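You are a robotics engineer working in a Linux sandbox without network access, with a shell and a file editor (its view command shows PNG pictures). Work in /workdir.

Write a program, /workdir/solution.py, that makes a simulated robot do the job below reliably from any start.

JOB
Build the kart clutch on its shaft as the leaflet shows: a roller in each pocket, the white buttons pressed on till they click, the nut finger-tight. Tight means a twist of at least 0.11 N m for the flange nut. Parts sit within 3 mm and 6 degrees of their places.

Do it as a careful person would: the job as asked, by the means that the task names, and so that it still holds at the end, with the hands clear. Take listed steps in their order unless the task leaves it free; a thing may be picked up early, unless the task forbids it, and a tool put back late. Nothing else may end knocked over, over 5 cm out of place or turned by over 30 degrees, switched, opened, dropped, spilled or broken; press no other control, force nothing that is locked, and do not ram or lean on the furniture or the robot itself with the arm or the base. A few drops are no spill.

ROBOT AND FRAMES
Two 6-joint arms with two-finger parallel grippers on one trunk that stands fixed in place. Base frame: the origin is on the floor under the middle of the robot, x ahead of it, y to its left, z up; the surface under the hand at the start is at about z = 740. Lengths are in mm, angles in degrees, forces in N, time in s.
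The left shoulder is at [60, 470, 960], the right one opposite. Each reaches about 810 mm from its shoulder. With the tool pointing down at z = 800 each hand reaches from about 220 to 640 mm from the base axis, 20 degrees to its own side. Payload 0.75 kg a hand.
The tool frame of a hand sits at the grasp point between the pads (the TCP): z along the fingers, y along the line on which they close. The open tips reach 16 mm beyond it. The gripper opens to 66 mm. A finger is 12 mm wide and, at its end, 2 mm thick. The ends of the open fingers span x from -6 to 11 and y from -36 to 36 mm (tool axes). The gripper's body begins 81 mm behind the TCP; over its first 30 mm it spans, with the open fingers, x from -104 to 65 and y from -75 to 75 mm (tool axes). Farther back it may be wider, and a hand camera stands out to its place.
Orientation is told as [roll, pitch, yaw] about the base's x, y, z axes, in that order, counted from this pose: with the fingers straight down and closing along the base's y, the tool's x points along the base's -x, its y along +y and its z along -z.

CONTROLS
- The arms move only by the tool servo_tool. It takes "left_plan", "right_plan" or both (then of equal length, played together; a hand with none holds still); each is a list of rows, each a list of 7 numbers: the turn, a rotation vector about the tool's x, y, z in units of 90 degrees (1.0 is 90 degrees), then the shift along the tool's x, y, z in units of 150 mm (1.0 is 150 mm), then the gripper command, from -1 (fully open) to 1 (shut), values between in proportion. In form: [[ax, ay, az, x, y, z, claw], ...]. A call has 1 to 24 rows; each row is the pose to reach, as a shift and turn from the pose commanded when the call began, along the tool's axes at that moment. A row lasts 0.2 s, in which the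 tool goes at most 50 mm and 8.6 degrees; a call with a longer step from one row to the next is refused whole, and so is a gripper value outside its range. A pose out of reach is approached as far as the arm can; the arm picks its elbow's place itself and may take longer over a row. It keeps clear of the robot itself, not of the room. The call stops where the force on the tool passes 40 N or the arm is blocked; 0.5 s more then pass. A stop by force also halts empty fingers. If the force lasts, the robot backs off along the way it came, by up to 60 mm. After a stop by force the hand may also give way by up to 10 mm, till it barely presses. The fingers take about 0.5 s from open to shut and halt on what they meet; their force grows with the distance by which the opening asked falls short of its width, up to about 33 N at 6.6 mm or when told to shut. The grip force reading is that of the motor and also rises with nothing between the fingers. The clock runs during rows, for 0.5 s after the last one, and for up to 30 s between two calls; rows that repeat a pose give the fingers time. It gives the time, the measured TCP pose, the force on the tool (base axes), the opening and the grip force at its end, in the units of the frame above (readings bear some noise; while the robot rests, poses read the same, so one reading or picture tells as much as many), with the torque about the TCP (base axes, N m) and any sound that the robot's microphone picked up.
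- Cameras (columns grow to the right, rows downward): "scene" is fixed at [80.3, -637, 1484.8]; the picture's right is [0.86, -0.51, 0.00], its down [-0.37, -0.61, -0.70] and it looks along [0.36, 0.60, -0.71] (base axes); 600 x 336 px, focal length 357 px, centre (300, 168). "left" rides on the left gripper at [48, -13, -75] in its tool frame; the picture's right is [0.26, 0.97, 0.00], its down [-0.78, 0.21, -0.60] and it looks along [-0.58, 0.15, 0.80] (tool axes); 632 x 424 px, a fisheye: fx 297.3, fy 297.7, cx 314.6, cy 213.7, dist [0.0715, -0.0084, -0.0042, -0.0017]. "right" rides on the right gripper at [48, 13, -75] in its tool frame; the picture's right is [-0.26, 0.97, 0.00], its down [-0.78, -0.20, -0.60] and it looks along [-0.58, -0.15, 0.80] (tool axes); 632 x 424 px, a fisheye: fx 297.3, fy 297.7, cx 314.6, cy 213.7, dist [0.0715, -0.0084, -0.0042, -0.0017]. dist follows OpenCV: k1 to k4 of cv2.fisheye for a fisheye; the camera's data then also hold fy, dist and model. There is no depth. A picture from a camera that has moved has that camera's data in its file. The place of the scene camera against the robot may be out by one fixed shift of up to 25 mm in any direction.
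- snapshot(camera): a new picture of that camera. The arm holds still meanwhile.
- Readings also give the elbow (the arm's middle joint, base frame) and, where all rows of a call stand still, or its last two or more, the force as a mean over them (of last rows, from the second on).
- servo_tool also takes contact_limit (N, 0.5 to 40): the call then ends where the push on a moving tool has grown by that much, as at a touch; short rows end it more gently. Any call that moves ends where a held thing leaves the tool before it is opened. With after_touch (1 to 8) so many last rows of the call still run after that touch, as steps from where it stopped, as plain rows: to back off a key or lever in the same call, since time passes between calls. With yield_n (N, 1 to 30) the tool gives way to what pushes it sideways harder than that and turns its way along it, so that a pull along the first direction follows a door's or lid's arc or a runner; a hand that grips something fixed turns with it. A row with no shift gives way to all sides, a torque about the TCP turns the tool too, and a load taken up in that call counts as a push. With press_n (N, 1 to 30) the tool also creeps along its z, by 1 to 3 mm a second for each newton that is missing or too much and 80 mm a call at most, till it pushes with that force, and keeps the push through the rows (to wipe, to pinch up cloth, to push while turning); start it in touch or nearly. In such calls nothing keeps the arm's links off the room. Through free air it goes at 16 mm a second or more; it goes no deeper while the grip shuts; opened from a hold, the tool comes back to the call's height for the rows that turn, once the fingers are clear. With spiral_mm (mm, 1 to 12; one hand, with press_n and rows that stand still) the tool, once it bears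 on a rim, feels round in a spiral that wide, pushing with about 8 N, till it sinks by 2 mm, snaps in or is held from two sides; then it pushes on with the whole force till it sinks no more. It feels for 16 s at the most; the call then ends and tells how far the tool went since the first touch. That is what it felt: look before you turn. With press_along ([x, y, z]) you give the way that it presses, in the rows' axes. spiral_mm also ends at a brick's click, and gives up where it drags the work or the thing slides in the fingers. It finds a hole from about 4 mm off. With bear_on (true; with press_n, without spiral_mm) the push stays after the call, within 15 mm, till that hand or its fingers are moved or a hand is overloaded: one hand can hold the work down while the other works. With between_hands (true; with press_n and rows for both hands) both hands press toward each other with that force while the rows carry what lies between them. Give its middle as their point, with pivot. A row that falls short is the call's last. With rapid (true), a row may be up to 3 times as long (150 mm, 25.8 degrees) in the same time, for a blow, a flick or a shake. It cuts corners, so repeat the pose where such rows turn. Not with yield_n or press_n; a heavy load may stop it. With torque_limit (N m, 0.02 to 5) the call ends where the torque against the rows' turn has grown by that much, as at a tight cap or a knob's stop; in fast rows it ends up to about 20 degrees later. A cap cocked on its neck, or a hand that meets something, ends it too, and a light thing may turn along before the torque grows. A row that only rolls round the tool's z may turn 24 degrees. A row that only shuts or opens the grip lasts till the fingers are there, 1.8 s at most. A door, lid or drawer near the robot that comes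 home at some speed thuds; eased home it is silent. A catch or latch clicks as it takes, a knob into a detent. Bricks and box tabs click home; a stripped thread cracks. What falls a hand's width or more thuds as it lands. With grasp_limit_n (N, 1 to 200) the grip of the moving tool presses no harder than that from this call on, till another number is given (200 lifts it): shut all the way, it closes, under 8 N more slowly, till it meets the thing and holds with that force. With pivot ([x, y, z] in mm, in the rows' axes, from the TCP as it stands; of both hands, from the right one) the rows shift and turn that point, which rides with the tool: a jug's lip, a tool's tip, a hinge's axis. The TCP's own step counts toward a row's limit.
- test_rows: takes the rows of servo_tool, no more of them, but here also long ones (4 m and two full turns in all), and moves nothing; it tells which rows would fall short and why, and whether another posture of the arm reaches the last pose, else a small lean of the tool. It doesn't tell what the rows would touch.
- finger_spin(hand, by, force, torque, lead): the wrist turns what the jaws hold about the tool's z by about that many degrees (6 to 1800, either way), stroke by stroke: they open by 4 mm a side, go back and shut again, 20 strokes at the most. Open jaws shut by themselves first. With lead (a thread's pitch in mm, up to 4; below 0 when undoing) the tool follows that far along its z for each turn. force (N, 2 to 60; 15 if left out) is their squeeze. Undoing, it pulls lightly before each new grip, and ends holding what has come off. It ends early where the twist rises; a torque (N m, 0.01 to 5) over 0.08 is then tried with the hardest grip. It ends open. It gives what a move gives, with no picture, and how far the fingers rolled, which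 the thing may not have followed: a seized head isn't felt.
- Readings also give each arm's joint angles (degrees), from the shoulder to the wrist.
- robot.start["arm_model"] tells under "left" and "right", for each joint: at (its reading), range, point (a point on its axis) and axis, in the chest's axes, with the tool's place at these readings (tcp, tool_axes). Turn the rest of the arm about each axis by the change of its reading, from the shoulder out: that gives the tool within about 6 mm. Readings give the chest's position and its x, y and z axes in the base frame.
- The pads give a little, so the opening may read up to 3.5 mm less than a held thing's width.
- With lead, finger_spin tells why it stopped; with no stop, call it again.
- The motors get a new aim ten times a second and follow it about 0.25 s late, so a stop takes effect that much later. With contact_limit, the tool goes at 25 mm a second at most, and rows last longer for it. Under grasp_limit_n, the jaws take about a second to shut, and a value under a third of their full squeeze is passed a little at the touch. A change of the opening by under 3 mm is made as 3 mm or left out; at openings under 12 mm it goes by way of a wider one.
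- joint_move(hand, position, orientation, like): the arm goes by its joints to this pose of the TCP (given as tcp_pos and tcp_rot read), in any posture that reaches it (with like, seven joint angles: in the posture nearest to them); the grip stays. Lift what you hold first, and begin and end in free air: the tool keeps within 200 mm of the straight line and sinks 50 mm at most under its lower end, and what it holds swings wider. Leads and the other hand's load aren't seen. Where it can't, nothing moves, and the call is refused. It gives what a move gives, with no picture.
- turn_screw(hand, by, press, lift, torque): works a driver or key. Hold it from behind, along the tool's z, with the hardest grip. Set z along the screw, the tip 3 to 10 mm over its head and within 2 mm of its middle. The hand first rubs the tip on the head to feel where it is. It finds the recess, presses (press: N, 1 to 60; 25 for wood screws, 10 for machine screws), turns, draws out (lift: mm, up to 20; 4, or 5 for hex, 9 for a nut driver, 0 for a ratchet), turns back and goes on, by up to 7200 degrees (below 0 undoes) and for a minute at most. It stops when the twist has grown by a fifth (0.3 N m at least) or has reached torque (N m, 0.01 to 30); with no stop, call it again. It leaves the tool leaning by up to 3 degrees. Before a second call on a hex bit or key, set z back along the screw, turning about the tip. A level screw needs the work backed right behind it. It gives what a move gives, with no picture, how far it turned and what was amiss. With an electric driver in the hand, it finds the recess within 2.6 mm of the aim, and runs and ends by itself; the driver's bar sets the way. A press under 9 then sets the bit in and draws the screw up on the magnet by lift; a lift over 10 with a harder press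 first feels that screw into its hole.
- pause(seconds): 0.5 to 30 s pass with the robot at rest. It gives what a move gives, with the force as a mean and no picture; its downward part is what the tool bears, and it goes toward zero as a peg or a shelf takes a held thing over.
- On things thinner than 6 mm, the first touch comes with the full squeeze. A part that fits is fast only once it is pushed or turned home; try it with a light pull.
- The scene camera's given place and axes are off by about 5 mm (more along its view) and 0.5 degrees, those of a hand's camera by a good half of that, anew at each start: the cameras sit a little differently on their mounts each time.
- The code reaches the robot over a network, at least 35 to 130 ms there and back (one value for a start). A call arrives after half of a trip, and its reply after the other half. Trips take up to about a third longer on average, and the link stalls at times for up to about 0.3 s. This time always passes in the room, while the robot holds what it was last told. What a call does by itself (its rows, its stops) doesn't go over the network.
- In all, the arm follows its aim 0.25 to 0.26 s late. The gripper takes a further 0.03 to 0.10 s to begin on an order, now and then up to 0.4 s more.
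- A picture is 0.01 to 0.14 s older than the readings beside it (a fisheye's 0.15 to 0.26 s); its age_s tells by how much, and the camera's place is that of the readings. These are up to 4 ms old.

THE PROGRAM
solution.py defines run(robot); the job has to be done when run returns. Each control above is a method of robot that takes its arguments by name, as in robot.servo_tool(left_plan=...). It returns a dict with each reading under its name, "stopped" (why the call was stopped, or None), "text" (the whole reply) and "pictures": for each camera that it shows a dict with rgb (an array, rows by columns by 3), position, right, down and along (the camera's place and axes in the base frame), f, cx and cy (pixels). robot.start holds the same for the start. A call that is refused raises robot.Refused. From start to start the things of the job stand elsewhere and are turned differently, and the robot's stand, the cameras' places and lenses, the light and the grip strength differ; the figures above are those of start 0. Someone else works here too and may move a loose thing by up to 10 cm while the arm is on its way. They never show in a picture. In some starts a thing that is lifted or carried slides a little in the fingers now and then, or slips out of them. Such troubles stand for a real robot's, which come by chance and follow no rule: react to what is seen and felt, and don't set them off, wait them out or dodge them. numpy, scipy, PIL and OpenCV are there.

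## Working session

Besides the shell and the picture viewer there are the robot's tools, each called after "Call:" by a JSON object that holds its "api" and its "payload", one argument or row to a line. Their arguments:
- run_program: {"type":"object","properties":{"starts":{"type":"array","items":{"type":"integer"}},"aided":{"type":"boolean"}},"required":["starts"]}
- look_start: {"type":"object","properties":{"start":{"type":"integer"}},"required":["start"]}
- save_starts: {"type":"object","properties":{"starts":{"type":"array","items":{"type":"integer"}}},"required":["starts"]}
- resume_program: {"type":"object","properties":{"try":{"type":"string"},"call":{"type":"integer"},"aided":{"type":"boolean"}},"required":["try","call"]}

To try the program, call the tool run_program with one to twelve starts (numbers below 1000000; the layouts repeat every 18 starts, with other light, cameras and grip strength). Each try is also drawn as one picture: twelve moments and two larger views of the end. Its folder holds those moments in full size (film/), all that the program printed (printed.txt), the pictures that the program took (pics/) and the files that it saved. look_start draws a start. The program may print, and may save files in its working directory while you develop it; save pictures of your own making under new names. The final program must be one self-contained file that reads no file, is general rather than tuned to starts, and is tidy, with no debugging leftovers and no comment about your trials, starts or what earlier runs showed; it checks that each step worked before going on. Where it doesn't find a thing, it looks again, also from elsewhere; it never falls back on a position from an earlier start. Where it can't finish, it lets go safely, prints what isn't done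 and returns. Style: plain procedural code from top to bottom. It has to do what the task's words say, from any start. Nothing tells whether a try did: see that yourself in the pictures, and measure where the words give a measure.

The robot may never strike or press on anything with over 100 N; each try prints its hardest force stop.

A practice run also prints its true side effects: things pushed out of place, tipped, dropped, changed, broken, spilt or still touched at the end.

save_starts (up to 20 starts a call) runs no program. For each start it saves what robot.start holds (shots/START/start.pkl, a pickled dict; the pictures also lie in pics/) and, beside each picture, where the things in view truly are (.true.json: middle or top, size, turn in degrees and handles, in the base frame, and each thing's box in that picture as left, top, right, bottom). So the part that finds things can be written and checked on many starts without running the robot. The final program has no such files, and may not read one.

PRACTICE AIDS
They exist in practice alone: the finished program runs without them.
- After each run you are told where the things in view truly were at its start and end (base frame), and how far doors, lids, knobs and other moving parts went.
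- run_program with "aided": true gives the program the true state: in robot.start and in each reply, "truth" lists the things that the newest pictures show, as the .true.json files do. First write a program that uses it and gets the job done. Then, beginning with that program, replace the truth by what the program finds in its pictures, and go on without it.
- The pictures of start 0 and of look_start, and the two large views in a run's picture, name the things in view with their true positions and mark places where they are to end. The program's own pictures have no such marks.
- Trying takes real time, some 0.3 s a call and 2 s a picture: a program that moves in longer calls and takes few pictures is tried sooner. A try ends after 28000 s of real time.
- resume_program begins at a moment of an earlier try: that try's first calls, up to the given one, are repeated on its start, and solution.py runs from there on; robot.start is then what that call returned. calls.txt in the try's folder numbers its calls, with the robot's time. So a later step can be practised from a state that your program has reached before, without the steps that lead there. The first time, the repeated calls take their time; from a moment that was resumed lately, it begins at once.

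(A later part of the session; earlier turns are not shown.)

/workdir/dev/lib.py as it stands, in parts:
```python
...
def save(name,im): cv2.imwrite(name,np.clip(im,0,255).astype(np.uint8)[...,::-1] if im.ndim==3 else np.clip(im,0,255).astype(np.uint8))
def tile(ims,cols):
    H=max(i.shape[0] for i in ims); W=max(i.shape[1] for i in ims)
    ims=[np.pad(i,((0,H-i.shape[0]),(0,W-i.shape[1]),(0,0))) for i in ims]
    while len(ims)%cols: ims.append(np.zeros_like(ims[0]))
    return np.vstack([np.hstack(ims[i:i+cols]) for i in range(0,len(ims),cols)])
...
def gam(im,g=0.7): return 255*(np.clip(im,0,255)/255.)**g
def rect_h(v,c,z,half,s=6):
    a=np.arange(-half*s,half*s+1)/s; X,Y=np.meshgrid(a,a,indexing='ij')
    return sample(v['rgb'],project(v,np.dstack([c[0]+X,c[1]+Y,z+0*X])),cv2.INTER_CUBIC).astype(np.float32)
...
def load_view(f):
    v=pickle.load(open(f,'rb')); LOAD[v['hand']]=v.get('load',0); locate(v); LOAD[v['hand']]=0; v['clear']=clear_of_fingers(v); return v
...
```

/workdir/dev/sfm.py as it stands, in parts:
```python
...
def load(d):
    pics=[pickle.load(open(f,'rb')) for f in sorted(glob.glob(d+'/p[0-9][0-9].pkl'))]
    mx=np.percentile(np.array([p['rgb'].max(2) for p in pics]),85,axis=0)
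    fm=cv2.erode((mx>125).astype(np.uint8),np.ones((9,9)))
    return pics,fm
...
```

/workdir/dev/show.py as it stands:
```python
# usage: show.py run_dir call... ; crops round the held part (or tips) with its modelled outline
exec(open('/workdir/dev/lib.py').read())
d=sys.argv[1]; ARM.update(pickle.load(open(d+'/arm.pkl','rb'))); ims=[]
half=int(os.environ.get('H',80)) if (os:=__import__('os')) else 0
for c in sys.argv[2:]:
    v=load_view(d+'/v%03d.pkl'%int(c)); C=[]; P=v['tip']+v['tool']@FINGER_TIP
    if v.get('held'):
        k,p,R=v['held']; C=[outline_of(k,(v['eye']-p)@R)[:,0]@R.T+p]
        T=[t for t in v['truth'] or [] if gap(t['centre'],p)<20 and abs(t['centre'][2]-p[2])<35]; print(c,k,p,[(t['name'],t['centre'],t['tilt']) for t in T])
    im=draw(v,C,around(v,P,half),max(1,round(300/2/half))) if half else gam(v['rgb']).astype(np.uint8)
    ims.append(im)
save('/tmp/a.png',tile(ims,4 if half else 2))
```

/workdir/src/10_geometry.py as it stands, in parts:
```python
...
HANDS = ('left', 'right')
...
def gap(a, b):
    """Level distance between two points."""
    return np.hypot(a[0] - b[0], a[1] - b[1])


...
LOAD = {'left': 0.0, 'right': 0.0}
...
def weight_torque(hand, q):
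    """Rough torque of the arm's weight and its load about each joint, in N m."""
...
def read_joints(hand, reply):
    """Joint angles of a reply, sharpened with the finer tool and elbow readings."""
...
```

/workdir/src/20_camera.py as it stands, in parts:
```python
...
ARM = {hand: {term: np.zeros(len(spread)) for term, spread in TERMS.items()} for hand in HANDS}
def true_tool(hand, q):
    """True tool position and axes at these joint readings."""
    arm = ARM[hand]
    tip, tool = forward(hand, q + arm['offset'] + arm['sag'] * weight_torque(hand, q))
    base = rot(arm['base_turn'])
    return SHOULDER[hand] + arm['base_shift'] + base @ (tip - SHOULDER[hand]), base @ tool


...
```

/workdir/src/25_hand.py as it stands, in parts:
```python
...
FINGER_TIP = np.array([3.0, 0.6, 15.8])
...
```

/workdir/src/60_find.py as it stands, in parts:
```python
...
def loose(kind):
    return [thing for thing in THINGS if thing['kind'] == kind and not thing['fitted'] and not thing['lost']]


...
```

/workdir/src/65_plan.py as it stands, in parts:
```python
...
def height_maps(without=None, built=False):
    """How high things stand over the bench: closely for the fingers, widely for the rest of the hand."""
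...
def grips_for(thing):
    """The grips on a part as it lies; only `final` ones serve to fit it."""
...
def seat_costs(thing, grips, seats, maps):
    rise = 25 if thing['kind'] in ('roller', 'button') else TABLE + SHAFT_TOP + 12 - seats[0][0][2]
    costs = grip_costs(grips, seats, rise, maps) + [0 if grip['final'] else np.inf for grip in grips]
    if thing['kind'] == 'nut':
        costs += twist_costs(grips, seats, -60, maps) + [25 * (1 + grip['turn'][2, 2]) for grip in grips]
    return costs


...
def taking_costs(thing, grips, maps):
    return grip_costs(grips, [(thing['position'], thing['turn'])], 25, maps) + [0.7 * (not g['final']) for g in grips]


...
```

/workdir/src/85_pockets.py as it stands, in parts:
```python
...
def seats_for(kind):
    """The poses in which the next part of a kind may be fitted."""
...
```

View /workdir/start0/pics/000_right.png

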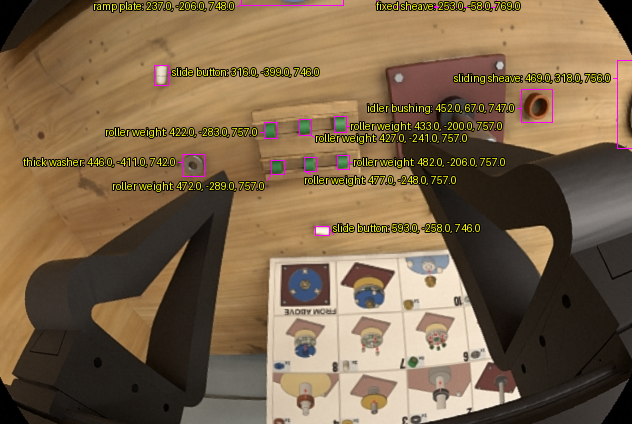

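```bash
cd /workdir && cat > /tmp/t1.py <<'EOF'
exec(open('/workdir/dev/lib.py').read())
ims=[]
for d,c in (('023_start0',246),('023_start0',367),('023_start0',417),('023_start0',524)):
    ARM.update(pickle.load(open('runs/'+d+'/arm.pkl','rb'))); S=pickle.load(open('runs/'+d+'/s91.pkl','rb'))
    v=load_view('runs/'+d+'/v%03d.pkl'%c); ax=S['WORK']['axis']
    ims.append(gam(rect_h(v,ax,827,60,5)).astype(np.uint8))
    print(c,[(t['name'][:6],t['centre'],t['yaw'],t['tilt']) for t in v['truth'] if gap(t['centre'],ax)<70])
save('/tmp/a.png',tile(ims,2))
EOF
python3 /tmp/t1.py
```

```text
246 [('fixed ', [445.0, -59.0, 809.0], -54.0, 0), ('idler ', [445.0, -60.0, 799.0], -92.0, 0), ('slidin', [445.0, -59.0, 822.0], 1.0, 0)]
367 [('fixed ', [445.0, -59.0, 809.0], -54.0, 0), ('slidin', [445.0, -59.0, 822.0], 7.0, 0), ('roller', [423.0, -30.0, 827.0], 127.0, 90), ('roller', [478.0, -55.0, 827.0], 7.0, 90), ('roller', [432.0, -92.0, 827.0], -113.0, 90), ('roller', [410.0, -64.0, 827.0], -173.0, 90), ('roller', [466.0, -85.0, 827.0], -53.0, 90)]
417 [('fixed ', [445.0, -60.0, 809.0], -55.0, 0), ('slidin', [445.0, -60.0, 822.0], -1.0, 0), ('roller', [430.0, -31.0, 827.0], -57.0, 90), ('roller', [481.0, -62.0, 827.0], -1.0, 90), ('roller', [429.0, -89.0, 827.0], -121.0, 90), ('roller', [413.0, -60.0, 827.0], 179.0, 90), ('roller', [463.0, -90.0, 827.0], -61.0, 90)]
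524 [('fixed ', [445.0, -60.0, 809.0], -55.0, 0), ('idler ', [445.0, -60.0, 799.0], -93.0, 0), ('slidin', [446.0, -60.0, 822.0], -2.0, 0), ('roller', [430.0, -31.0, 827.0], -57.0, 90), ('roller', [481.0, -62.0, 827.0], -2.0, 90), ('roller', [429.0, -88.0, 827.0], -121.0, 90), ('roller', [413.0, -60.0, 827.0], 178.0, 90), ('roller', [462.0, -90.0, 827.0], -62.0, 90), ('roller', [464.0, -30.0, 827.0], -124.0, 90)]
```

View /tmp/a.png

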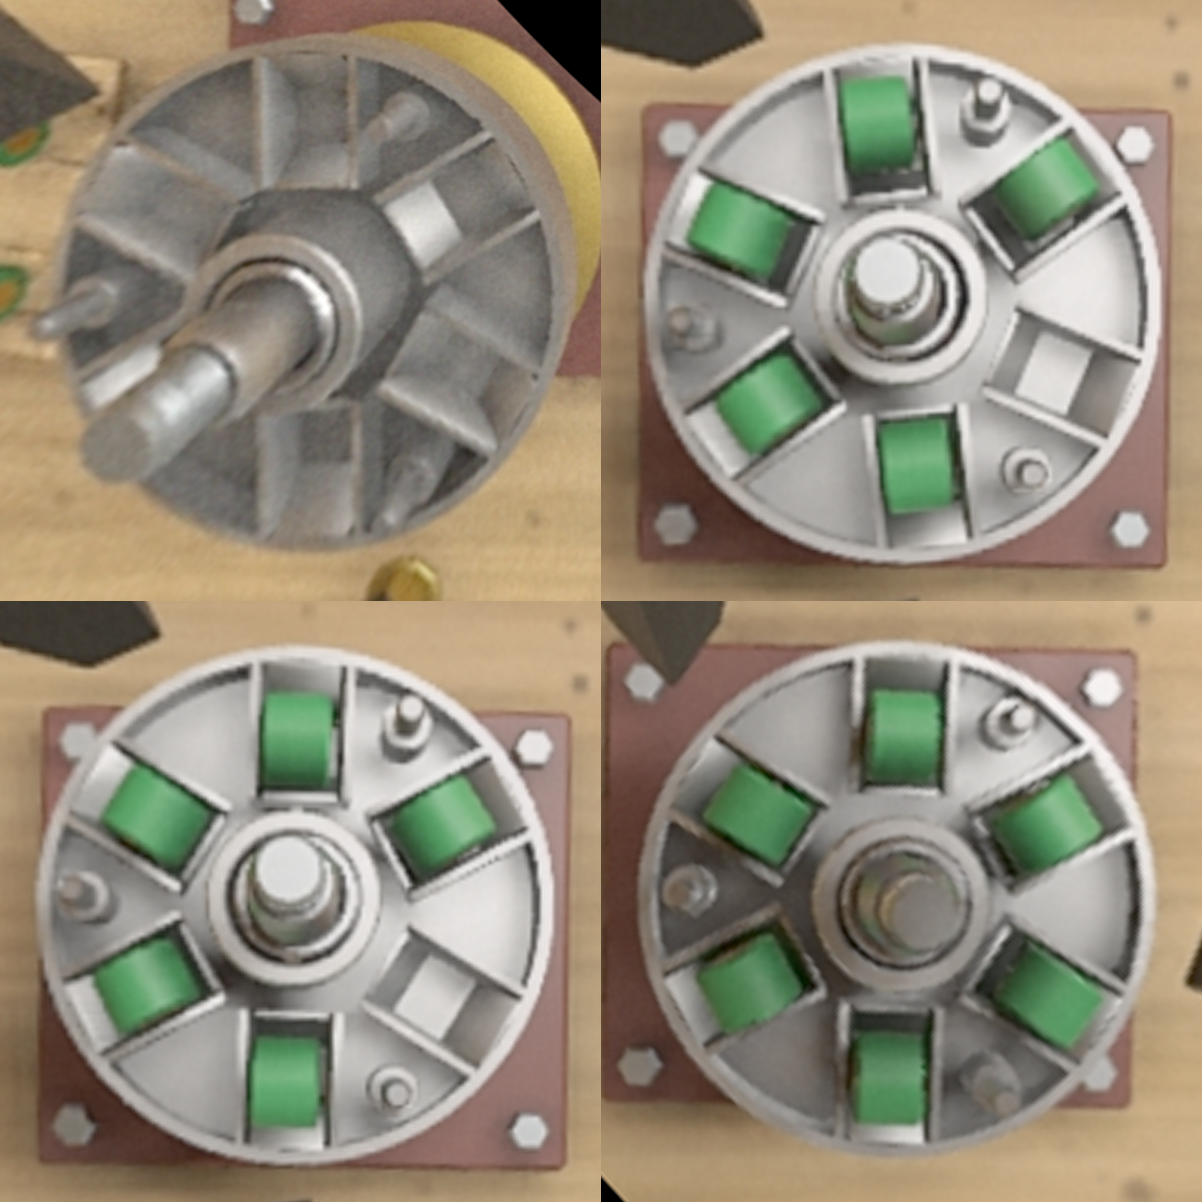

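```bash
cd /workdir && for s in 5 13; do echo "=== $s"; cat runs/023_start$s/dbg.txt | cut -c1-150 | grep -E '==|SETBACK|##|!!|pocket|on shaft|felt|turn sheave|sight|regrip' | awk '$1<=640' | sed -n 1,90p; done
```

```text
=== 5
60 == spacer right 0.47 True 15/28 135/28
64 sight spacer [-0.8  0.1  0. ] 0.00 0.70 1.00
75 regrip [ 0.6 -0.1 -2. ] 2.34 0.66 0.63
92 on shaft spacer [-0.6 -0.7  0.6] 0.59 [74. 72. 45. 29. 21. 22. 21. 21. 23. 28. 32. 28. 26.]
92 ## done spacer True cpu 1 t 221.60
92 == nut right 1.64 False 47/20 150/20
96 sight nut [-0.   1.5  0. ] 9.64 0.54 0.65
110 == fixed sheave right 0.46 True 59/10 59/10
114 sight fixed sheave [-0.2  0.6  0. ] 0.00 0.55 0.57
123   !! servo_tool stopped in row 6 (right hand): the held thing left the tool; the commanded pose is now the measured one stopped in row 6 (right ha
123 SETBACK the fixed sheave slipped out of the fingers
139 == fixed sheave right 0.46 True 45/10 45/10
145 sight fixed sheave [-0.1 -0.4  0. ] 0.00 0.54 0.61
156 regrip [-1.1  0.1  0.2] -1.60 0.56 0.47
176 on shaft fixed sheave [-0.4  0.8  0.2] 0.56 [74. 69. 42. 27. 25. 25. 22. 15. 18. 17. 20. 15.]
176 ## done fixed sheave True cpu 5 t 412.60
176 == idler right 1.34 True 45/28 90/28
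179 sight idler [-0.4 -0.5  0. ] 0.00 0.65 1.00
192 regrip [ 0.8  0.1 -1. ] 3.72 0.65 0.59
202 felt [ -2.9  -1.9 -44.8] [0.4 0.6 0.3]
208 felt [ -3.   -1.8 -44.7] [-2.3 -0.7 -0.3]
215 felt [ -0.3  -1.1 -37.4] [ 0.7  0.8 -2.5]
224 on shaft idler [ 0.1 -1.3  3. ] 0.54 [67. 67. 33. 22. 17. 16. 14. 15. 10. 14.]
224 ## done idler True cpu 2 t 555.90
224 == sliding sheave left 1.90 False 33/0 0/0
229 sight sliding sheave [-0.9 -0.1  0. ] 0.69 0.63 1.00
241 == sliding sheave right 0.40 True 0/0 0/0
247 sight sliding sheave [0.8 0.6 0. ] 0.13 0.57 1.00
260 regrip [-0.4  0.1  1.1] -0.11 0.58 0.54
277 on shaft sliding sheave [-0.4  0.1 -1.7] 0.52 [71. 52. 38. 35. 30. 31. 38. 38. 37.]
277 ## done sliding sheave True cpu 6 t 682.00
277 == roller right 0.40 True 22/0 0/0
280 sight roller [0.1 0.3 0. ] 1.74 0.52 1.00
290 regrip [-1.1 -0.2  1.7] 4.69 0.60 0.52
304 pocket 0 [0.  4.3 1.7] -0.50 0.60 1.00
304 SETBACK the roller is not in its pocket
320 == roller right 0.40 True 23/0 2/0
323 sight roller [-0.  -0.3  0. ] 2.13 0.52 1.00
334 regrip [-1.4 -0.4  1.2] -4.40 0.41 0.37
341 felt [ -5.6   0.1 -11. ] [ 3.   1.4 -0.3]
346 felt [-8.5  2.6 -7.9] [ 4.   2.1 -1.3]
352 felt [-5.3  1.4 -5.1] [ 2.4  1.5 -0.5]
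359 felt [-8.7  3.8 -4.5] [2.9 1.1 0.3]
366 pocket 0 [-0.  -0.6 -1.4] 0.40 0.55 1.00
366 ## done roller True cpu 5 t 913.30
366 == roller right 0.40 True 21/0 56/0
369 sight roller [-0.4 -0.2  0. ] 0.42 0.50 1.00
380 regrip [-0.7  0.   0.5] -4.40 0.60 0.56
392 pocket 60 [0.  4.  1.7] -1.00 0.65 1.00
392 ## done roller True cpu 1 t 967.40
392 == roller right 0.40 True 21/0 117/0
395 sight roller [-1.5 -0.4  0. ] 0.45 0.51 1.00
407 regrip [-1.5  0.3  3.8] 7.90 0.81 0.70
418 pocket 120 [ 0.  -1.4  0.5] 10.37 0.61 1.00
418 ## done roller True cpu 1 t 1021.40
418 == roller right 0.40 True 20/0 -3/0
422 sight roller [-0.9 -0.   0. ] 1.30 0.53 1.00
431 regrip [-2.5  0.1  3.5] -2.86 0.47 0.41
441 pocket 180 [-0.   3.7 -1.4] 0.90 0.64 1.00
441 ## done roller True cpu 1 t 1068.30
441 == roller right 0.40 True 21/0 56/0
444 sight roller [-1.8 -0.4  0. ] 0.18 0.51 1.00
453 regrip [-1.1 -0.1  2.8] 9.03 0.62 0.55
463 pocket 240 [-0.   1.3 -2.1] -3.30 0.69 1.00
463 ## done roller True cpu 1 t 1111.80
523 SETBACK no roller is to be seen
591 SETBACK no roller is to be seen
=== 13
60 == spacer left 0.47 True -30/28 -105/28
64 sight spacer [ 0.3 -0.6  0. ] 0.00 0.68 1.00
75 regrip [-0.8  0.1  1.5] -1.96 0.63 0.61
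92 on shaft spacer [ 0.7 -0.2  0.5] 0.42 [61. 60. 39. 22. 22. 18. 22. 26. 27. 31. 28. 24. 24.]
92 ## done spacer True cpu 1 t 218.40
92 == nut left 1.85 False -22/20 -150/20
96 sight nut [-1.5  1.   0. ] 3.31 0.53 0.87
110 == fixed sheave left 0.40 True 0/0 0/0
114 sight fixed sheave [-1.1  0.5  0. ] 0.00 0.54 0.51
122   !! servo_tool stopped in row 5 (left hand): the held thing left the tool; the commanded pose is now the measured one stopped in row 5 (left hand
122 SETBACK the fixed sheave slipped out of the fingers
135 == fixed sheave left 0.40 True 0/0 0/0
138 sight fixed sheave [-0.4  0.3  0. ] 0.00 0.54 0.52
147 regrip [-0.5  0.  -0.3] -0.89 0.58 0.55
163 on shaft fixed sheave [ 0.7 -1.4  1.2] 0.55 [73. 71. 48. 29. 23. 23. 18. 24. 16. 15. 20. 13.]
163 ## done fixed sheave True cpu 5 t 370.90
163 == idler left 0.46 True 0/-10 0/-10
166 sight idler [-0.1  0.6  0. ] 0.00 0.65 1.00
176 regrip [ 0.1 -0.1 -1.3] -2.92 0.63 0.59
192 on shaft idler [-0.3 -0.4  0.3] 0.46 [59. 58. 33. 19. 19. 16. 20. 22. 22. 21.]
192 ## done idler True cpu 1 t 435.90
192 == sliding sheave left 0.40 True 57/0 0/0
196 sight sliding sheave [-2.8  2.2  0. ] 0.06 0.63 1.00
208 regrip [-0.1 -0.   0.6] 0.27 0.61 0.59
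220 felt [ -3.1   0.3 -26.3] [ 4.3 -3.5 -3.4]
226 felt [ -0.6   0.4 -16.9] [ 1.1 -1.1 -2.9]
232 felt [ -0.2  -1.1 -13.6] [-0.3 -0.3 -3.7]
240 on shaft sliding sheave [-0.5  0.3 -0.9] 0.52 [71. 57. 41. 37. 31. 31. 33. 33. 30.]
240 ## done sliding sheave True cpu 4 t 576.40
240 == roller left 0.80 True 164/-35 -1/-5
244 sight roller [-0.1 -0.6  0. ] 0.90 0.51 1.00
254 regrip [ 6.6 -0.5  2.5] 1.16 0.63 0.49
268 pocket 0 [0.  0.  0.3] 5.39 0.61 1.00
268 ## done roller True cpu 2 t 641.10
268 == roller right 0.95 True 165/-25 59/35
273 sight roller [-0.5  0.   0. ] 1.36 0.56 1.00
285 regrip [0.9 0.3 2.1] -7.81 0.47 0.43
297 pocket 240 [-0.   0.3 -1.8] -1.29 0.63 1.00
297 ## done roller True cpu 2 t 708.00
297 == roller left 2.06 True -13/45 54/5
303 sight roller [-0.3  1.   0. ] 2.60 0.62 1.00
314 regrip [-0.5  0.1 -1.2] 8.63 0.76 0.74
326 pocket 60 [-0.   3.3 -1.8] 1.55 0.54 1.00
326 ## done roller True cpu 2 t 770.40
326 == roller right 1.92 False 166/0 -180/0
332 sight roller [-1.1  0.2  0. ] 1.06 0.56 1.00
342 == roller left 0.42 True 179/0 -65/0
348 sight roller [-6.6  0.7  0. ] 2.31 0.53 1.00
348 == roller left 0.40 True 177/0 -65/0
351 sight roller [ 0.3 -0.   0. ] 0.53 0.55 1.00
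361 regrip [ 6.5 -0.3  2.5] 6.77 0.56 0.52
373 pocket 120 [0.  1.8 1.8] -1.71 0.68 1.00
373 ## done roller True cpu 3 t 881.90
373 == roller right 2.17 False 168/-25 -60/-25
379 sight roller [-0.5 -0.2  0. ] 1.43 0.56 1.00
393 == roller left 0.40 True -59/0 -7/0
399 sight roller [ 2.5 -3.5  0. ] 1.19 0.55 1.00
408 regrip [0.  0.  0.2] -4.44 0.61 0.57
418 pocket 180 [0.  3.7 1.4] -0.10 0.59 1.00
418 ## done roller True cpu 2 t 987.30
418 == roller right 1.94 False -13/10 29/10
423 sight roller [-0.9  1.   0. ] 0.05 0.57 1.00
435 == roller left 0.40 True 29/0 -65/0
441 sight roller [-6.6 -3.6  0. ] 1.12 0.54 1.00
441 == roller left 0.40 True 30/0 -65/0
444 sight roller [-0.  -0.3  0. ] 0.18 0.55 1.00
456 regrip [-0.1  0.2  5. ] 5.92 0.52 0.29
459 regrip [-0.6  0.2  1.3] -0.48 0.57 0.55
472 pocket 300 [-0.   4.6 -0.5] 7.29 0.59 1.00
472 SETBACK the roller is not in its pocket
548 SETBACK no roller is to be seen
617 SETBACK no roller is to be seen
```

```bash
cd /workdir && cat runs/023_start3/dbg.txt | cut -c1-150 | grep -v -E 'spot|bring|tint|kept|fits' | awk '$1>=200 && $1<=600' | sed -n 1,150p
```

```text
203 sight sliding sheave [1.8 3.1 0. ] 0.05 0.48 1.00
207 down [-0.3 -0.3 -0.4] [-1.1  0.2  0.8]
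208 gripped [-0.3 -0.2 -0.5] 32.20
210 in hand [ 0.6 -0.   0. ] 0.41
214 regrip [0.1 0.3 1.4] 0.33 0.42 0.38
222 sink 64.95 6.95 [  1.    0.1 -57.9] [-4.2  5.3 -1.7]
223 sink 57.90 5.50 [  1.3  -0.9 -49.1] [-6.4  7.9 -2.1]
224 sink 49.06 5.50 [  1.4  -0.8 -42.2] [-4.9  6.1 -1.3]
225 sink 42.24 12.24 [  1.2   0.1 -29.9] [-3.   3.8 -1.1]
226 sink 29.88 5.50 [ -0.1   0.4 -29.1] [-3.6  4.2  1.8]
230 felt [  0.6  -0.1 -20.2] [ 2.  -1.9 -1.6]
231 sink 20.24 13.00 [-0.6 -0.8 -9.1] [ 0.9 -1.8  0.9]
232 sink 9.05 11.05 [-0.9 -0.2 -6.1] [-4.3  6.5  5.5]
233 sink 6.12 8.12 [-0.7 -0.2 -5.6] [-6.3  8.9  5.3]
238 felt [ 0.3 -0.3 -0.5] [ 0.  -0.3 -1. ]
244 on shaft sliding sheave [-1.1 -0.3 -1.7] 0.45 [64. 46. 38. 31. 25. 25. 19. 18. 17.]
244 ## done sliding sheave True cpu 5 t 592.10
244 == roller right 0.40 True -4/0 44/0
249 sight roller [0.7 0.8 0. ] 1.72 0.54 1.00
251 down [-0.7  0.8 -0.5] [ 0.2 -0.5  1.3]
252 gripped [ 0.   1.4 -0.5] 11.80
254 in hand [-0.9 -0.4  0. ] 0.52
257 regrip [-1.9 -0.1  3.2] 7.08 0.54 0.49
257 sheave [-1.5 -0.8  0. ] -0.07 0.47
259 sink 11.08 6.08 [ 1.4 -0.3 -5. ] [-5.3 -3.8 -0. ]
260 sink 5.03 5.50 [0.4 0.5 0.9] [-4.6 -3.7  0.1]
267 sheave [-1.7 -1.   0. ] 0.21 0.62
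267 pocket 120 [-0.   0.6 -1.6] -0.62 0.67 1.00
267 ## done roller True cpu 2 t 644.00
267 == roller right 0.40 True -5/0 164/0
271 sight roller [0.2 0.2 0. ] 0.21 0.52 1.00
273 down [-0.4 -0.5 -0.3] [-0.4  0.5  1.4]
274 gripped [-0.4 -0.4 -0.2] 11.80
276 in hand [-0.1 -0.1  0. ] 0.58
281 regrip [-1.2 -0.4  1.5] -3.63 0.73 0.69
281 sheave [-0.8 -1.4  0. ] -0.16 0.60
284 sink 9.13 5.50 [-0.5 -0.4 -8.1] [-2.7 -2.2  0.6]
287 felt [-1.2  0.3 -9. ] [-0.2 -0.5 -1.5]
288 sink 9.04 5.50 [-1.  -1.6 -8.6] [-2.  -1.4  0.9]
292 felt [-2.4 -2.3 -9.3] [ 2.4  1.8 -1.6]
293 sink 9.31 5.50 [-0.  -0.2 -8.3] [-3.8 -3.3  0.1]
298 felt [-2.3 -0.5 -9.5] [ 5.5  4.5 -1.1]
299 sink 9.49 5.50 [-1.6 -1.3 -9.2] [-0.1  0.2  1. ]
305 felt [-2.6 -1.8 -8.8] [ 4.2  3.7 -1.6]
306 sink 8.76 5.50 [-0.9 -1.8 -8.8] [-0.7 -0.5  0.7]
306 SETBACK the roller does not go into its pocket
314 put down [-2.8 -1.5 -0.7]
320 sheave [-0.6 -1.6  0. ] 0.16 0.64
320 == roller right 0.40 True -60/0 164/0
323 sight roller [-2.8  5.4  0. ] 0.90 0.59 1.00
323 == roller right 0.40 True -59/0 164/0
326 sight roller [-0.   0.1  0. ] 0.72 0.58 1.00
328 down [-0.2 -0.   0.7] [0.2 0.4 1.5]
329 gripped [-0.3  0.2  0.8] 11.80
331 in hand [ 0.7 -0.1  0. ] 0.48
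335 regrip [-0.5  0.1  1.7] 2.70 0.77 0.74
335 sheave [-0.9 -1.3  0. ] -0.05 0.61
338 sink 11.24 6.24 [-0.3 -1.  -7. ] [-0.5 -0.5  1.1]
339 sink 6.97 5.50 [-0.4 -0.9 -2.8] [-0.6 -0.6  1.3]
340 sink 2.78 5.50 [ 0.4 -0.1  2.1] [-3.6 -2.6  1.1]
346 sheave [-1.1 -2.5  0. ] 0.16 0.65
346 pocket 60 [ 0.  -0.8  1.8] 0.58 0.67 1.00
346 ## done roller True cpu 4 t 870.40
346 == roller right 0.41 True -4/0 -75/0
350 sight roller [-0.7 -0.1  0. ] 1.56 0.56 1.00
352 down [ 0.1 -0.1  0.4] [-2.7 -1.3  1.5]
353 gripped [-0.1  0.4  0.4] 11.80
355 in hand [ 0.8 -0.2  0. ] 0.58
359 regrip [-1.  -0.   1.4] -4.02 0.53 0.50
359 sheave [ 0.6 -1.   0. ] 0.24 0.61
361 sink 11.89 6.89 [-1.7 -0.  -6.7] [0.7 0.6 1. ]
362 sink 6.68 5.50 [-0.5  0.3 -2.7] [-2.3 -1.5  0.8]
363 sink 2.68 5.50 [-0.4  0.5  1.4] [-2.5 -2.   0.9]
369 sheave [ 0.4 -1.6  0. ] 0.63 0.66
369 pocket 180 [0.  4.6 1.8] 0.97 0.62 1.00
369 SETBACK the roller is not in its pocket
376 sheave [ 0.4 -1.6  0. ] -0.14 0.66
385 == roller right 0.42 True -3/0 -74/0
389 sight roller [-1.  -0.1  0. ] 1.74 0.52 1.00
391 down [-1.2 -0.2 -0.6] [-1.8 -0.9  1.5]
392 gripped [-1.6 -0.  -0.5] 11.80
394 in hand [ 0.3 -0.2  0. ] 0.51
398 regrip [-1.4 -0.2  1.4] 6.59 0.50 0.47
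398 sheave [ 0.6 -0.8  0. ] -0.05 0.62
400 sink 13.52 8.52 [ -1.1  -2.4 -13. ] [-5.3 -3.   7.1]
403 felt [ -2.8  -3.9 -13.3] [0.5 0.2 0. ]
404 sink 13.33 8.33 [ -3.1  -3.5 -12.8] [-4.3 -2.6  6.5]
408 felt [ -4.9  -5.1 -13. ] [3.1 2.5 0.5]
409 sink 12.95 7.95 [ -3.8  -3.9 -12.9] [-2.9 -1.6  6. ]
414 felt [ -5.1  -6.5 -13.2] [ 1.1  1.  -0.3]
415 sink 13.20 8.20 [ -3.   -4.2 -12.8] [-0.7  0.4  5.8]
421 felt [ -3.1  -8.1 -12.4] [4.8 4.1 0.3]
422 sink 12.41 7.41 [  0.1  -6.2 -11.8] [-4.3 -1.   5.4]
422 SETBACK the roller does not go into its pocket
428 put down [ 1.   3.1 -0.3]
434 sheave [ 0.6 -1.3  0. ] 23.91 0.66
434 == roller right 0.52 True -60/0 9/19
437 sight roller [-3.7  6.6  0. ] 2.13 0.58 1.00
437 == roller right 0.52 True -62/0 9/19
440 sight roller [-0.2  0.   0. ] 1.06 0.57 1.00
442 down [-0.  -1.   0.2] [-0.8 -1.6  1.4]
443 gripped [-0.4 -0.9  0.3] 11.80
445 in hand [ 0.2 -0.2  0. ] 0.45
449 regrip [-0.5 -0.   0.7] -4.95 0.69 0.65
449 sheave [-0.8  0.2  0. ] -0.13 0.46
451 sink 11.82 6.82 [-0.6 -0.5 -5.9] [-0.8 -0.9  1.3]
452 sink 5.94 5.50 [-1.2  0.4 -0.5] [-2.  -1.8  0.8]
459 sheave [ 0.8 -1.   0. ] 0.09 0.67
459 pocket 240 [-0.   2.9 -0.1] 3.12 0.70 1.00
459 ## done roller True cpu 6 t 1150.40
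459 == roller right 0.52 True -5/0 69/19
463 sight roller [-1.1 -0.1  0. ] 1.81 0.53 1.00
466 down [0.1 0.8 0.1] [0.4 0.7 1.8]
467 gripped [0.6 2.3 0.2] 11.80
469 in hand [ 0.3 -0.1  0. ] 0.60
473 regrip [-0.6 -0.1  0.9] -4.86 0.64 0.59
473 sheave [-0.6 -1.1  0. ] 0.33 0.49
475 sink 12.51 7.51 [-0.8 -0.7 -5.3] [0.3 0.7 1.2]
476 sink 5.29 5.50 [0.7 0.  0.6] [-4.2 -2.7  1.2]
483 sheave [ 0.1 -1.3  0. ] -2.09 0.61
483 pocket 300 [0.  3.7 1.7] -0.82 0.66 1.00
483 ## done roller True cpu 1 t 1199.30
483 == roller right 0.78 True -2/0 -52/-10
487 sight roller [-1.6 -0.5  0. ] 0.00 0.54 1.00
489 down [ 1.   0.3 -0. ] [0.7 0.1 1.6]
490 gripped [ 1.1 -0.   0.1] 11.80
492 in hand [-0.2 -0.1  0. ] 0.58
496 regrip [-0.2 -0.1 -0.1] 10.00 0.50 0.44
496 sheave [1.3 0.6 0. ] 0.08 0.49
498 sink 12.82 7.82 [ 1.5  0.  -2.9] [-5.3 -4.   0. ]
499 sink 2.89 5.50 [-0.7  0.2  1.6] [0.4 0.6 1.2]
505 sheave [ 0.4 -1.2  0. ] -0.02 0.67
505 pocket 0 [-0.   4.2 -1.5] 1.39 0.66 1.00
505 SETBACK the roller is not in its pocket
512 sheave [ 1.9 -0.9  0. ] -0.00 0.67
582 SETBACK no roller is to be seen
590 sheave [ 0.3 -1.1  0. ] 0.18 0.63
```

```bash
cd /workdir && cat > dev/jl.py <<'EOF'
# usage: jl.py run hand lo hi : aims against readings
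exec(open('/workdir/dev/lib.py').read())
d,h,lo,hi=sys.argv[1],sys.argv[2],int(sys.argv[3]),int(sys.argv[4])
ARM.update(pickle.load(open(d+'/arm.pkl','rb'))); L=pickle.load(open(d+'/log.pkl','rb'))
np.set_printoptions(precision=1,suppress=True,linewidth=200)
for i,(n,k,kw,r,aim,load) in enumerate(L):
    if lo<=n<=hi:
        LOAD.update(load); q=read_joints(h,r); nxt=L[i+1][4][h] if i+1<len(L) else q; tip,R=true_tool(h,q)
        print(n,len(kw.get(h+'_plan',[])),'q',q,'aim-q',nxt-q,'tip',tip+R@FINGER_TIP,'F',np.array(r[h+'_contact_force']),r[h+'_width'])
EOF
python3 dev/jl.py runs/023_start3 right 277 306; H=150 python3 dev/show.py runs/023_start3 281 335
```

```text
277 17 q [ 27.6  26.7  87.8   4.   69.6 -21.2] aim-q [ 0.2 -0.4 -0.9  0.1 -0.1 -0.4] tip [ 456.3 -243.8  860.1] F [-4.7 -2.6 -0.2] 11.8
278 16 q [ 36.1  38.3  66.8   3.9  78.7 -85.8] aim-q [ 0.1 -0.6 -0.9  0.2  0.  -0.6] tip [ 470.4 -149.6  863.4] F [-4.9 -4.1  0. ] 11.8
279 16 q [  40.8   45.7   55.9    4.    81.8 -121.9] aim-q [-0.3 -0.9  0.5 -0.1 -0.6  0.2] tip [465.4 -95.7 848.8] F [-0.7  0.7  1.7] 11.8
280 2 q [  40.7   45.8   56.1    4.    81.5 -121.9] aim-q [-0.  -1.5 -0.3  0.   0.  -0.1] tip [466.  -95.5 847.6] F [1.5 1.2 0.2] 11.8
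282 9 q [  40.4   45.6   58.4    4.1   79.2 -122.3] aim-q [-0.3 -2.  -0.6  0.2  0.3 -0.4] tip [465.7 -99.5 837.1] F [ 6.3  4.6 -1.9] 11.8
283 9 q [  40.4   45.6   58.4    4.1   79.4 -122.5] aim-q [-0.1 -2.3 -0.5  0.2 -0.2 -0.2] tip [465.4 -99.6 837.9] F [ 1.5  1.7 -2.9] 11.8
284 10 q [  40.4   45.7   58.3    4.    79.  -122.4] aim-q [-0.1 -0.6 -0.5 -0.1 -0.3  0.3] tip [466.7 -98.6 836.9] F [-2.9 -1.5  1.6] 11.8
285 23 q [  40.4   45.7   58.4    4.6   78.9 -120.8] aim-q [-0.  -1.8 -0.6  0.   0.3 -0.4] tip [465.6 -97.  837.2] F [ 5.5  5.4 -1.6] 11.8
286 23 q [  40.4   45.8   58.3    3.5   78.3 -119.9] aim-q [-0.  -0.8 -0.5 -0.   0.2 -0.3] tip [470.2 -98.2 836.9] F [1.2 2.5 0.2] 11.8
287 23 q [  40.4   45.7   58.2    3.8   79.2 -122.3] aim-q [-0.  -1.9 -0.4  0.1 -0.3  0.4] tip [467.4 -99.2 837.8] F [ 1.7  1.6 -1.6] 11.8
288 10 q [  40.4   45.8   58.1    4.2   78.9 -122.3] aim-q [-0.1 -0.5 -0.6  0.1  0.  -0.3] tip [467.3 -97.4 837.4] F [-2.  -0.8  1.5] 11.8
289 23 q [  40.4   45.8   57.9    5.    78.7 -120.2] aim-q [-0.  -1.9 -0.3  0.4 -0.3  0.2] tip [466.4 -94.4 838.2] F [ 2.   1.6 -1.4] 11.8
290 22 q [  40.4   45.7   57.8    3.7   79.7 -124.8] aim-q [-0.  -0.7 -0.3  0.1 -0.2  0.3] tip [467.6 -99.8 839.3] F [-0.2 -0.3  1.1] 11.8
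291 22 q [  40.4   45.9   57.9    3.4   77.6 -122.3] aim-q [-0.  -0.8 -0.3  0.3  0.1 -0.4] tip [473.3 -95.8 837.7] F [1.3 0.9 0.3] 11.8
292 22 q [  40.4   45.9   57.8    4.2   78.8 -122.6] aim-q [-0.  -2.  -0.3 -0.1 -0.1  0.7] tip [468.6 -96.7 838.1] F [ 2.   1.8 -2.5] 11.8
293 10 q [  40.4   45.9   58.     4.1   79.5 -122.3] aim-q [-0.1 -0.5 -0.7 -0.1 -0.   0.1] tip [466.3 -98.8 837.1] F [-2.8 -3.5 -0.1] 11.8
294 22 q [  40.4   45.9   57.5    5.2   78.3 -123.4] aim-q [-0.  -1.9 -0.1  0.   0.1  0.7] tip [468.5 -91.6 839.4] F [ 3.3  2.8 -1.7] 11.8
295 22 q [  40.4   45.7   58.     4.7   80.3 -122.6] aim-q [-0.  -1.2 -0.6  0.1  0.1 -0.7] tip [463.1 -99.2 838.6] F [ 2.1  1.8 -0.1] 11.8
296 22 q [  40.4   45.9   58.     3.    79.4 -120.6] aim-q [-0.  -0.7 -0.6 -0.1  0.3  0.8] tip [ 469.1 -102.1  837.1] F [1.1 1.8 0.4] 11.8
297 22 q [  40.4   45.9   57.9    3.9   78.  -124.9] aim-q [-0.  -1.3 -0.5  0.   0.  -0.3] tip [471.4 -95.7 837.2] F [ 2.2  2.3 -0.7] 11.8
298 21 q [  40.4   45.8   57.8    3.8   79.2 -122.2] aim-q [-0.  -1.9 -0.4  0.2  0.2  0.4] tip [468.5 -98.5 838.3] F [ 5.4  4.  -0.5] 11.8
299 10 q [  40.4   45.8   57.9    4.2   79.1 -122.2] aim-q [-0.  -0.5 -0.6  0.1  0.4 -0.3] tip [467.8 -97.6 838. ] F [0.9 0.5 1. ] 11.8
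300 22 q [  40.4   46.    57.7    4.8   77.9 -125. ] aim-q [-0.1 -2.  -0.4  0.2 -0.2  0.2] tip [470.  -92.  837.9] F [ 1.2  0.7 -2.4] 11.8
301 22 q [  40.4   45.9   57.8    5.6   79.1 -118.8] aim-q [-0.1 -1.9 -0.5 -0.   0.3 -0.4] tip [464.4 -94.1 838.1] F [ 6.2  5.4 -1. ] 11.8
302 22 q [  40.4   45.8   57.7    3.5   80.6 -126.2] aim-q [-0.1 -0.7 -0.4  0.2 -0.3  0.2] tip [ 466.1 -102.3  839. ] F [-3.4 -3.8  0.3] 11.8
303 21 q [  40.4   46.    57.7    2.4   78.5 -115.8] aim-q [-0.  -0.9 -0.4  0.1  0.1  0.2] tip [ 474.5 -100.7  837.9] F [1.6 2.2 0.1] 11.8
304 21 q [  40.4   46.    57.7    3.9   77.4 -126.6] aim-q [-0.  -0.9 -0.4  0.3 -0.2 -0.6] tip [473.7 -93.9 837.1] F [-2.7 -3.5  0.2] 11.8
305 21 q [  40.3   46.    57.7    4.2   78.9 -122.6] aim-q [-0.  -2.  -0.4 -0.1  0.1  0.8] tip [468.9 -97.1 837.5] F [ 3.9  2.8 -0.8] 11.8
306 10 q [  40.3   46.    57.7    4.5   79.3 -122.9] aim-q [-0.1 -0.5 -0.6  0.   0.3  0. ] tip [467.2 -97.1 837.6] F [-0.7 -0.2  1.6] 11.8
281 roller [466.54 -95.55 848.83] [('roller weight', [459.0, -98.0, 849.0], 90)]
335 roller [467.89 -97.42 847.48] [('roller weight', [462.0, -100.0, 849.0], 90)]
```

View /tmp/a.png

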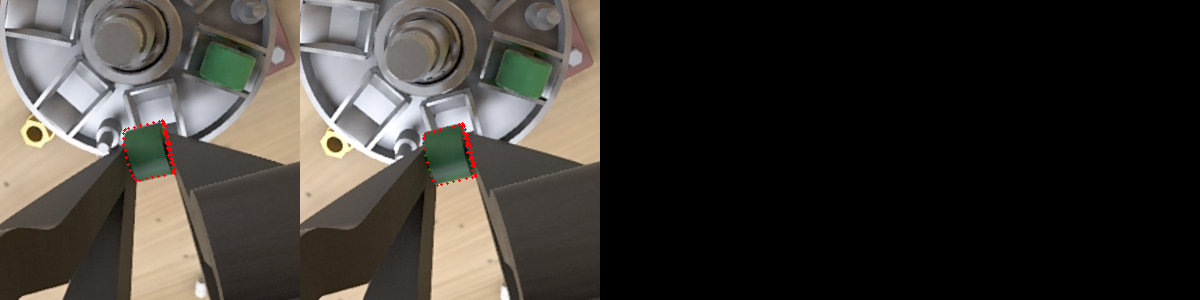

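```bash
cd /workdir && cat > dev/lagfit.py <<'EOF'
exec(open('/workdir/dev/lib.py').read())
np.set_printoptions(precision=2,suppress=True,linewidth=200)
def rows(d,h):
    L=pickle.load(open(d+'/log.pkl','rb')); out=[]; prev=None
    for i,(n,k,kw,r,aim,load) in enumerate(L[:-1]):
        LOAD.update(load); q=read_joints(h,r)
        if prev is not None and h+'_plan' in kw and not r['stopped'] and aim[h] is not None:
            out.append((n,len(kw[h+'_plan']),q,q-prev,L[i+1][4][h]-q,L[i+1][4][h]-aim[h],weight_torque(h,q),np.array(r[h+'_contact_force']),np.array(kw[h+'_plan'])))
        prev=q
    return out
if __name__=='__main__':
  for d in sys.argv[1:]:
    for h in HANDS:
        R=[r for r in rows(d,h) if r[1]>=6 and np.abs(r[8][-1,:6]-r[8][-5,:6]).max()<1e-9 and r[7][2]<3.5]
        print(d,h,len(R))
        for j in range(6):
            S=[r for r in R if 0.25<abs(r[3][j]) and np.sign(r[3][j])==np.sign(r[5][j]) and abs(r[3][j])<6]
            if len(S)<8: continue
            y=np.array([r[4][j] for r in S]); t=np.array([r[6][j] for r in S]); w=np.array([np.sign(r[3][j]) for r in S])
            A=np.c_[np.ones(len(S)),t,w] if j in(1,2,3,4) else np.c_[np.ones(len(S)),w]
            c=np.linalg.lstsq(A,y,rcond=None)[0]; e=y-A@c
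            B=np.c_[A,w*(np.abs(t)-np.abs(t).mean())]; c2=np.linalg.lstsq(B,y,rcond=None)[0]
            print('  j',j,len(S),c,'rms %.2f'%e.std(),'| tau %.1f'%np.abs(t).mean(),c2,'rms %.2f'%(y-B@c2).std())
EOF
python3 dev/lagfit.py runs/023_start{0,3,5,13}
```

```text
runs/023_start0 left 137
  j 0 22 [-0.1   0.18] rms 0.15 | tau 0.0 [-0.1   0.18  0.  ] rms 0.15
  j 1 76 [-0.14 -0.09  0.63] rms 0.36 | tau 12.2 [-0.24 -0.08  0.63  0.03] rms 0.35
  j 2 37 [ 1.4  -0.38  0.14] rms 0.39 | tau 5.1 [ 1.02 -0.29  0.1  -0.32] rms 0.34
  j 3 60 [-0.07 -0.9   0.09] rms 0.18 | tau 0.1 [-0.06 -0.87  0.1   0.19] rms 0.18
  j 4 78 [-0.1  -0.05  0.04] rms 0.26 | tau 0.2 [-0.12 -0.15  0.02 -0.52] rms 0.25
  j 5 52 [0.01 0.23] rms 0.24 | tau 0.0 [0.01 0.23 0.  ] rms 0.24
runs/023_start0 right 221
  j 0 34 [-0.08  0.24] rms 0.12 | tau 0.0 [-0.08  0.24  0.  ] rms 0.12
  j 1 122 [-0.15 -0.1   0.59] rms 0.27 | tau 11.1 [ 0.01 -0.12  0.6   0.05] rms 0.26
  j 2 74 [ 0.24 -0.17  0.26] rms 0.31 | tau 4.7 [ 0.25 -0.17  0.26  0.01] rms 0.31
  j 3 79 [ 0.05 -0.4   0.04] rms 0.19 | tau 0.1 [ 0.05 -0.5   0.04 -0.38] rms 0.19
  j 4 136 [ 0.05 -0.54  0.01] rms 0.26 | tau 0.1 [ 0.06 -0.73  0.02  0.48] rms 0.25
  j 5 65 [-0.07  0.18] rms 0.29 | tau 0.0 [-0.07  0.18  0.  ] rms 0.29
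runs/023_start3 left 134
  j 0 26 [0.01 0.38] rms 0.07 | tau 0.0 [0.01 0.38 0.  ] rms 0.07
  j 1 77 [-0.18 -0.09  0.5 ] rms 0.27 | tau 10.0 [-0.18 -0.09  0.51  0.02] rms 0.26
  j 2 43 [ 1.44 -0.37  0.21] rms 0.29 | tau 5.3 [ 1.76 -0.43  0.2  -0.21] rms 0.27
  j 3 43 [-0.   -0.77  0.06] rms 0.15 | tau 0.1 [ 0.   -0.81  0.06  0.46] rms 0.15
  j 4 64 [-0.14 -0.32 -0.03] rms 0.20 | tau 0.2 [-0.15 -0.34 -0.03  0.1 ] rms 0.19
  j 5 22 [0.03 0.1 ] rms 0.23 | tau 0.0 [0.03 0.1  0.  ] rms 0.23
runs/023_start3 right 267
  j 0 54 [-0.04  0.15] rms 0.20 | tau 0.0 [-0.04  0.15  0.  ] rms 0.20
  j 1 148 [ 0.24 -0.12  0.6 ] rms 0.25 | tau 10.9 [ 0.22 -0.12  0.6   0.03] rms 0.24
  j 2 94 [ 0.31 -0.17  0.33] rms 0.35 | tau 4.9 [ 0.36 -0.18  0.33  0.04] rms 0.35
  j 3 90 [ 0.   -0.75  0.07] rms 0.18 | tau 0.1 [-0.01 -0.71  0.07  0.64] rms 0.17
  j 4 154 [-0.16 -0.46  0.03] rms 0.23 | tau 0.1 [-0.16 -0.47  0.03  0.12] rms 0.23
  j 5 71 [0.09 0.22] rms 0.25 | tau 0.0 [ 0.09  0.22 -0.  ] rms 0.25
runs/023_start5 left 122
  j 0 30 [0.02 0.33] rms 0.13 | tau 0.0 [0.02 0.33 0.  ] rms 0.13
  j 1 67 [ 0.25 -0.14  0.64] rms 0.23 | tau 9.1 [ 0.31 -0.16  0.68  0.05] rms 0.20
  j 2 35 [ 0.45 -0.14  0.27] rms 0.41 | tau 5.1 [ 0.45 -0.14  0.27 -0.  ] rms 0.41
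  j 3 30 [ 0.08 -0.86  0.  ] rms 0.10 | tau 0.2 [ 0.08 -0.85  0.   -0.62] rms 0.09
  j 4 61 [-0.24 -0.54  0.  ] rms 0.23 | tau 0.1 [-0.24 -0.34 -0.01 -0.31] rms 0.23
  j 5 16 [0.32 0.2 ] rms 0.17 | tau 0.0 [0.32 0.2  0.  ] rms 0.17
runs/023_start5 right 303
  j 0 46 [0.38 0.2 ] rms 0.50 | tau 0.0 [0.38 0.2  0.  ] rms 0.50
  j 1 152 [ 0.28 -0.05  0.42] rms 0.45 | tau 10.8 [ 0.27 -0.05  0.42  0.  ] rms 0.45
  j 2 95 [ 0.86 -0.28  0.32] rms 0.54 | tau 4.9 [ 0.88 -0.28  0.32  0.18] rms 0.53
  j 3 117 [-1.04 -1.28  0.2 ] rms 0.64 | tau 0.1 [-1.01 -1.19  0.2  -1.59] rms 0.63
  j 4 168 [ 0.33 -1.04  0.07] rms 0.38 | tau 0.1 [ 0.33 -1.39  0.07  1.05] rms 0.37
  j 5 84 [0.56 0.33] rms 0.47 | tau 0.0 [0.56 0.33 0.  ] rms 0.47
runs/023_start13 left 272
  j 0 43 [0.   0.23] rms 0.16 | tau 0.0 [0.   0.23 0.  ] rms 0.16
  j 1 142 [ 1.44 -0.16  0.51] rms 0.47 | tau 10.7 [ 1.43 -0.16  0.52  0.03] rms 0.47
  j 2 73 [ 1.22 -0.28  0.2 ] rms 0.41 | tau 4.9 [ 1.39 -0.32  0.2   0.11] rms 0.40
  j 3 124 [-0.38 -0.1   0.01] rms 0.60 | tau 0.1 [-0.39 -0.17  0.01 -1.32] rms 0.59
  j 4 142 [ 0.05 -0.7   0.03] rms 0.25 | tau 0.1 [ 0.05 -0.74  0.03  0.08] rms 0.25
  j 5 66 [0.14 0.26] rms 0.43 | tau 0.0 [0.14 0.26 0.  ] rms 0.43
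runs/023_start13 right 136
  j 0 27 [0.1  0.17] rms 0.14 | tau 0.0 [0.1  0.17 0.  ] rms 0.14
  j 1 80 [-0.13 -0.11  0.59] rms 0.25 | tau 10.2 [-0.2  -0.11  0.6   0.04] rms 0.22
  j 2 40 [ 0.59 -0.21  0.25] rms 0.37 | tau 5.1 [ 0.34 -0.16  0.26  0.07] rms 0.37
  j 3 43 [-0.   -0.65  0.01] rms 0.11 | tau 0.1 [-0.   -0.68  0.01  0.48] rms 0.11
  j 4 67 [ 0.13 -0.4  -0.02] rms 0.22 | tau 0.1 [ 0.14 -0.41 -0.02  0.04] rms 0.22
  j 5 23 [0.09 0.19] rms 0.24 | tau 0.0 [ 0.09  0.19 -0.  ] rms 0.24
```

```bash
cd /workdir && cat > dev/tr.py <<'EOF'
# usage: tr.py run name lo hi : truth of a thing in the logged views
import sys,pickle,glob
d,name,lo,hi=sys.argv[1],sys.argv[2],int(sys.argv[3]),int(sys.argv[4])
for c in range(lo,hi+1):
    try: v=pickle.load(open(d+'/v%03d.pkl'%c,'rb'))
    except FileNotFoundError: continue
    print(c,v['hand'],[([int(x) for x in t['centre']],int(t['yaw']),t['tilt']) for t in v['truth'] or [] if name in t['name']])
EOF
python3 dev/tr.py runs/023_start0 button 626 726; H=70 python3 dev/show.py runs/023_start0 656 672 675 679 696 699 717 530 >/dev/null
cat > /tmp/t2.py <<'EOF'
exec(open('/workdir/dev/lib.py').read())
for s in (91,158,802):
    S=pickle.load(open('runs/023_start0/s%d.pkl'%s,'rb')); globals().update(S)
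    nut=loose('nut')[0]; g=grips_for(nut)
    print(s,nut['position'],[taking_costs(nut,g,height_maps(nut,b)).min((1,2)) for b in (False,True)], seat_costs(nut,g,seats_for('nut'),height_maps(nut)).min((1,2)))
EOF
python3 /tmp/t2.py
```

```text
630 right [([411, -37, 839], 168, 0), ([483, -41, 839], 122, 0), ([316, -399, 746], -26, 90)]
635 right [([411, -37, 839], 168, 0), ([483, -41, 839], 122, 0), ([313, -397, 747], -73, 91)]
644 right [([411, -37, 839], 168, 0), ([483, -41, 839], 122, 0), ([460, -386, 746], 130, 90)]
647 right [([411, -37, 839], 168, 0), ([483, -41, 839], 122, 0), ([460, -386, 746], 130, 90)]
650 right [([411, -37, 839], 168, 0), ([483, -41, 839], 122, 0), ([460, -386, 746], 130, 90)]
653 right [([411, -37, 839], 168, 0), ([483, -41, 839], 122, 0), ([460, -386, 746], 130, 90)]
656 right [([411, -37, 839], 168, 0), ([483, -41, 839], 122, 0), ([460, -386, 746], 130, 90)]
661 right [([411, -37, 839], 168, 0), ([483, -41, 839], 122, 0), ([464, -385, 747], 147, 90)]
672 right [([411, -37, 839], 168, 0), ([483, -41, 839], 122, 0), ([274, -75, 746], 36, 90)]
675 right [([411, -37, 839], 168, 0), ([483, -41, 839], 122, 0), ([274, -75, 746], 36, 90)]
679 right [([411, -37, 839], 168, 0), ([483, -41, 839], 122, 0), ([274, -75, 746], 36, 90)]
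685 right [([411, -37, 839], 168, 0), ([483, -41, 839], 122, 0), ([273, -77, 747], 36, 89)]
696 right [([411, -37, 839], 168, 0), ([483, -41, 839], 122, 0), ([271, -77, 746], -146, 90)]
699 right [([411, -37, 839], 168, 0), ([483, -41, 839], 122, 0), ([271, -77, 746], -146, 90)]
705 right [([411, -37, 839], 168, 0), ([483, -41, 839], 122, 0), ([270, -80, 746], -146, 90)]
717 right [([411, -37, 839], 168, 0), ([483, -41, 839], 122, 0), ([271, -74, 746], 32, 90)]
722 right [([411, -37, 839], 168, 0), ([483, -41, 839], 122, 0), ([272, -74, 747], 21, 90)]
726 right [([411, -37, 839], 168, 0), ([483, -41, 839], 122, 0), ([447, -101, 858], 104, 1)]
91 [590.53 -90.45 740.  ] [array([ inf, 1.36]), array([ inf, 2.13])] [ inf 0.27]
158 [590.53 -90.45 740.  ] [array([ inf, 1.83]), array([ inf, 2.13])] [ inf 0.27]
802 [589.86 -89.79 740.  ] [array([inf, inf]), array([inf, inf])] [ inf 0.27]
```

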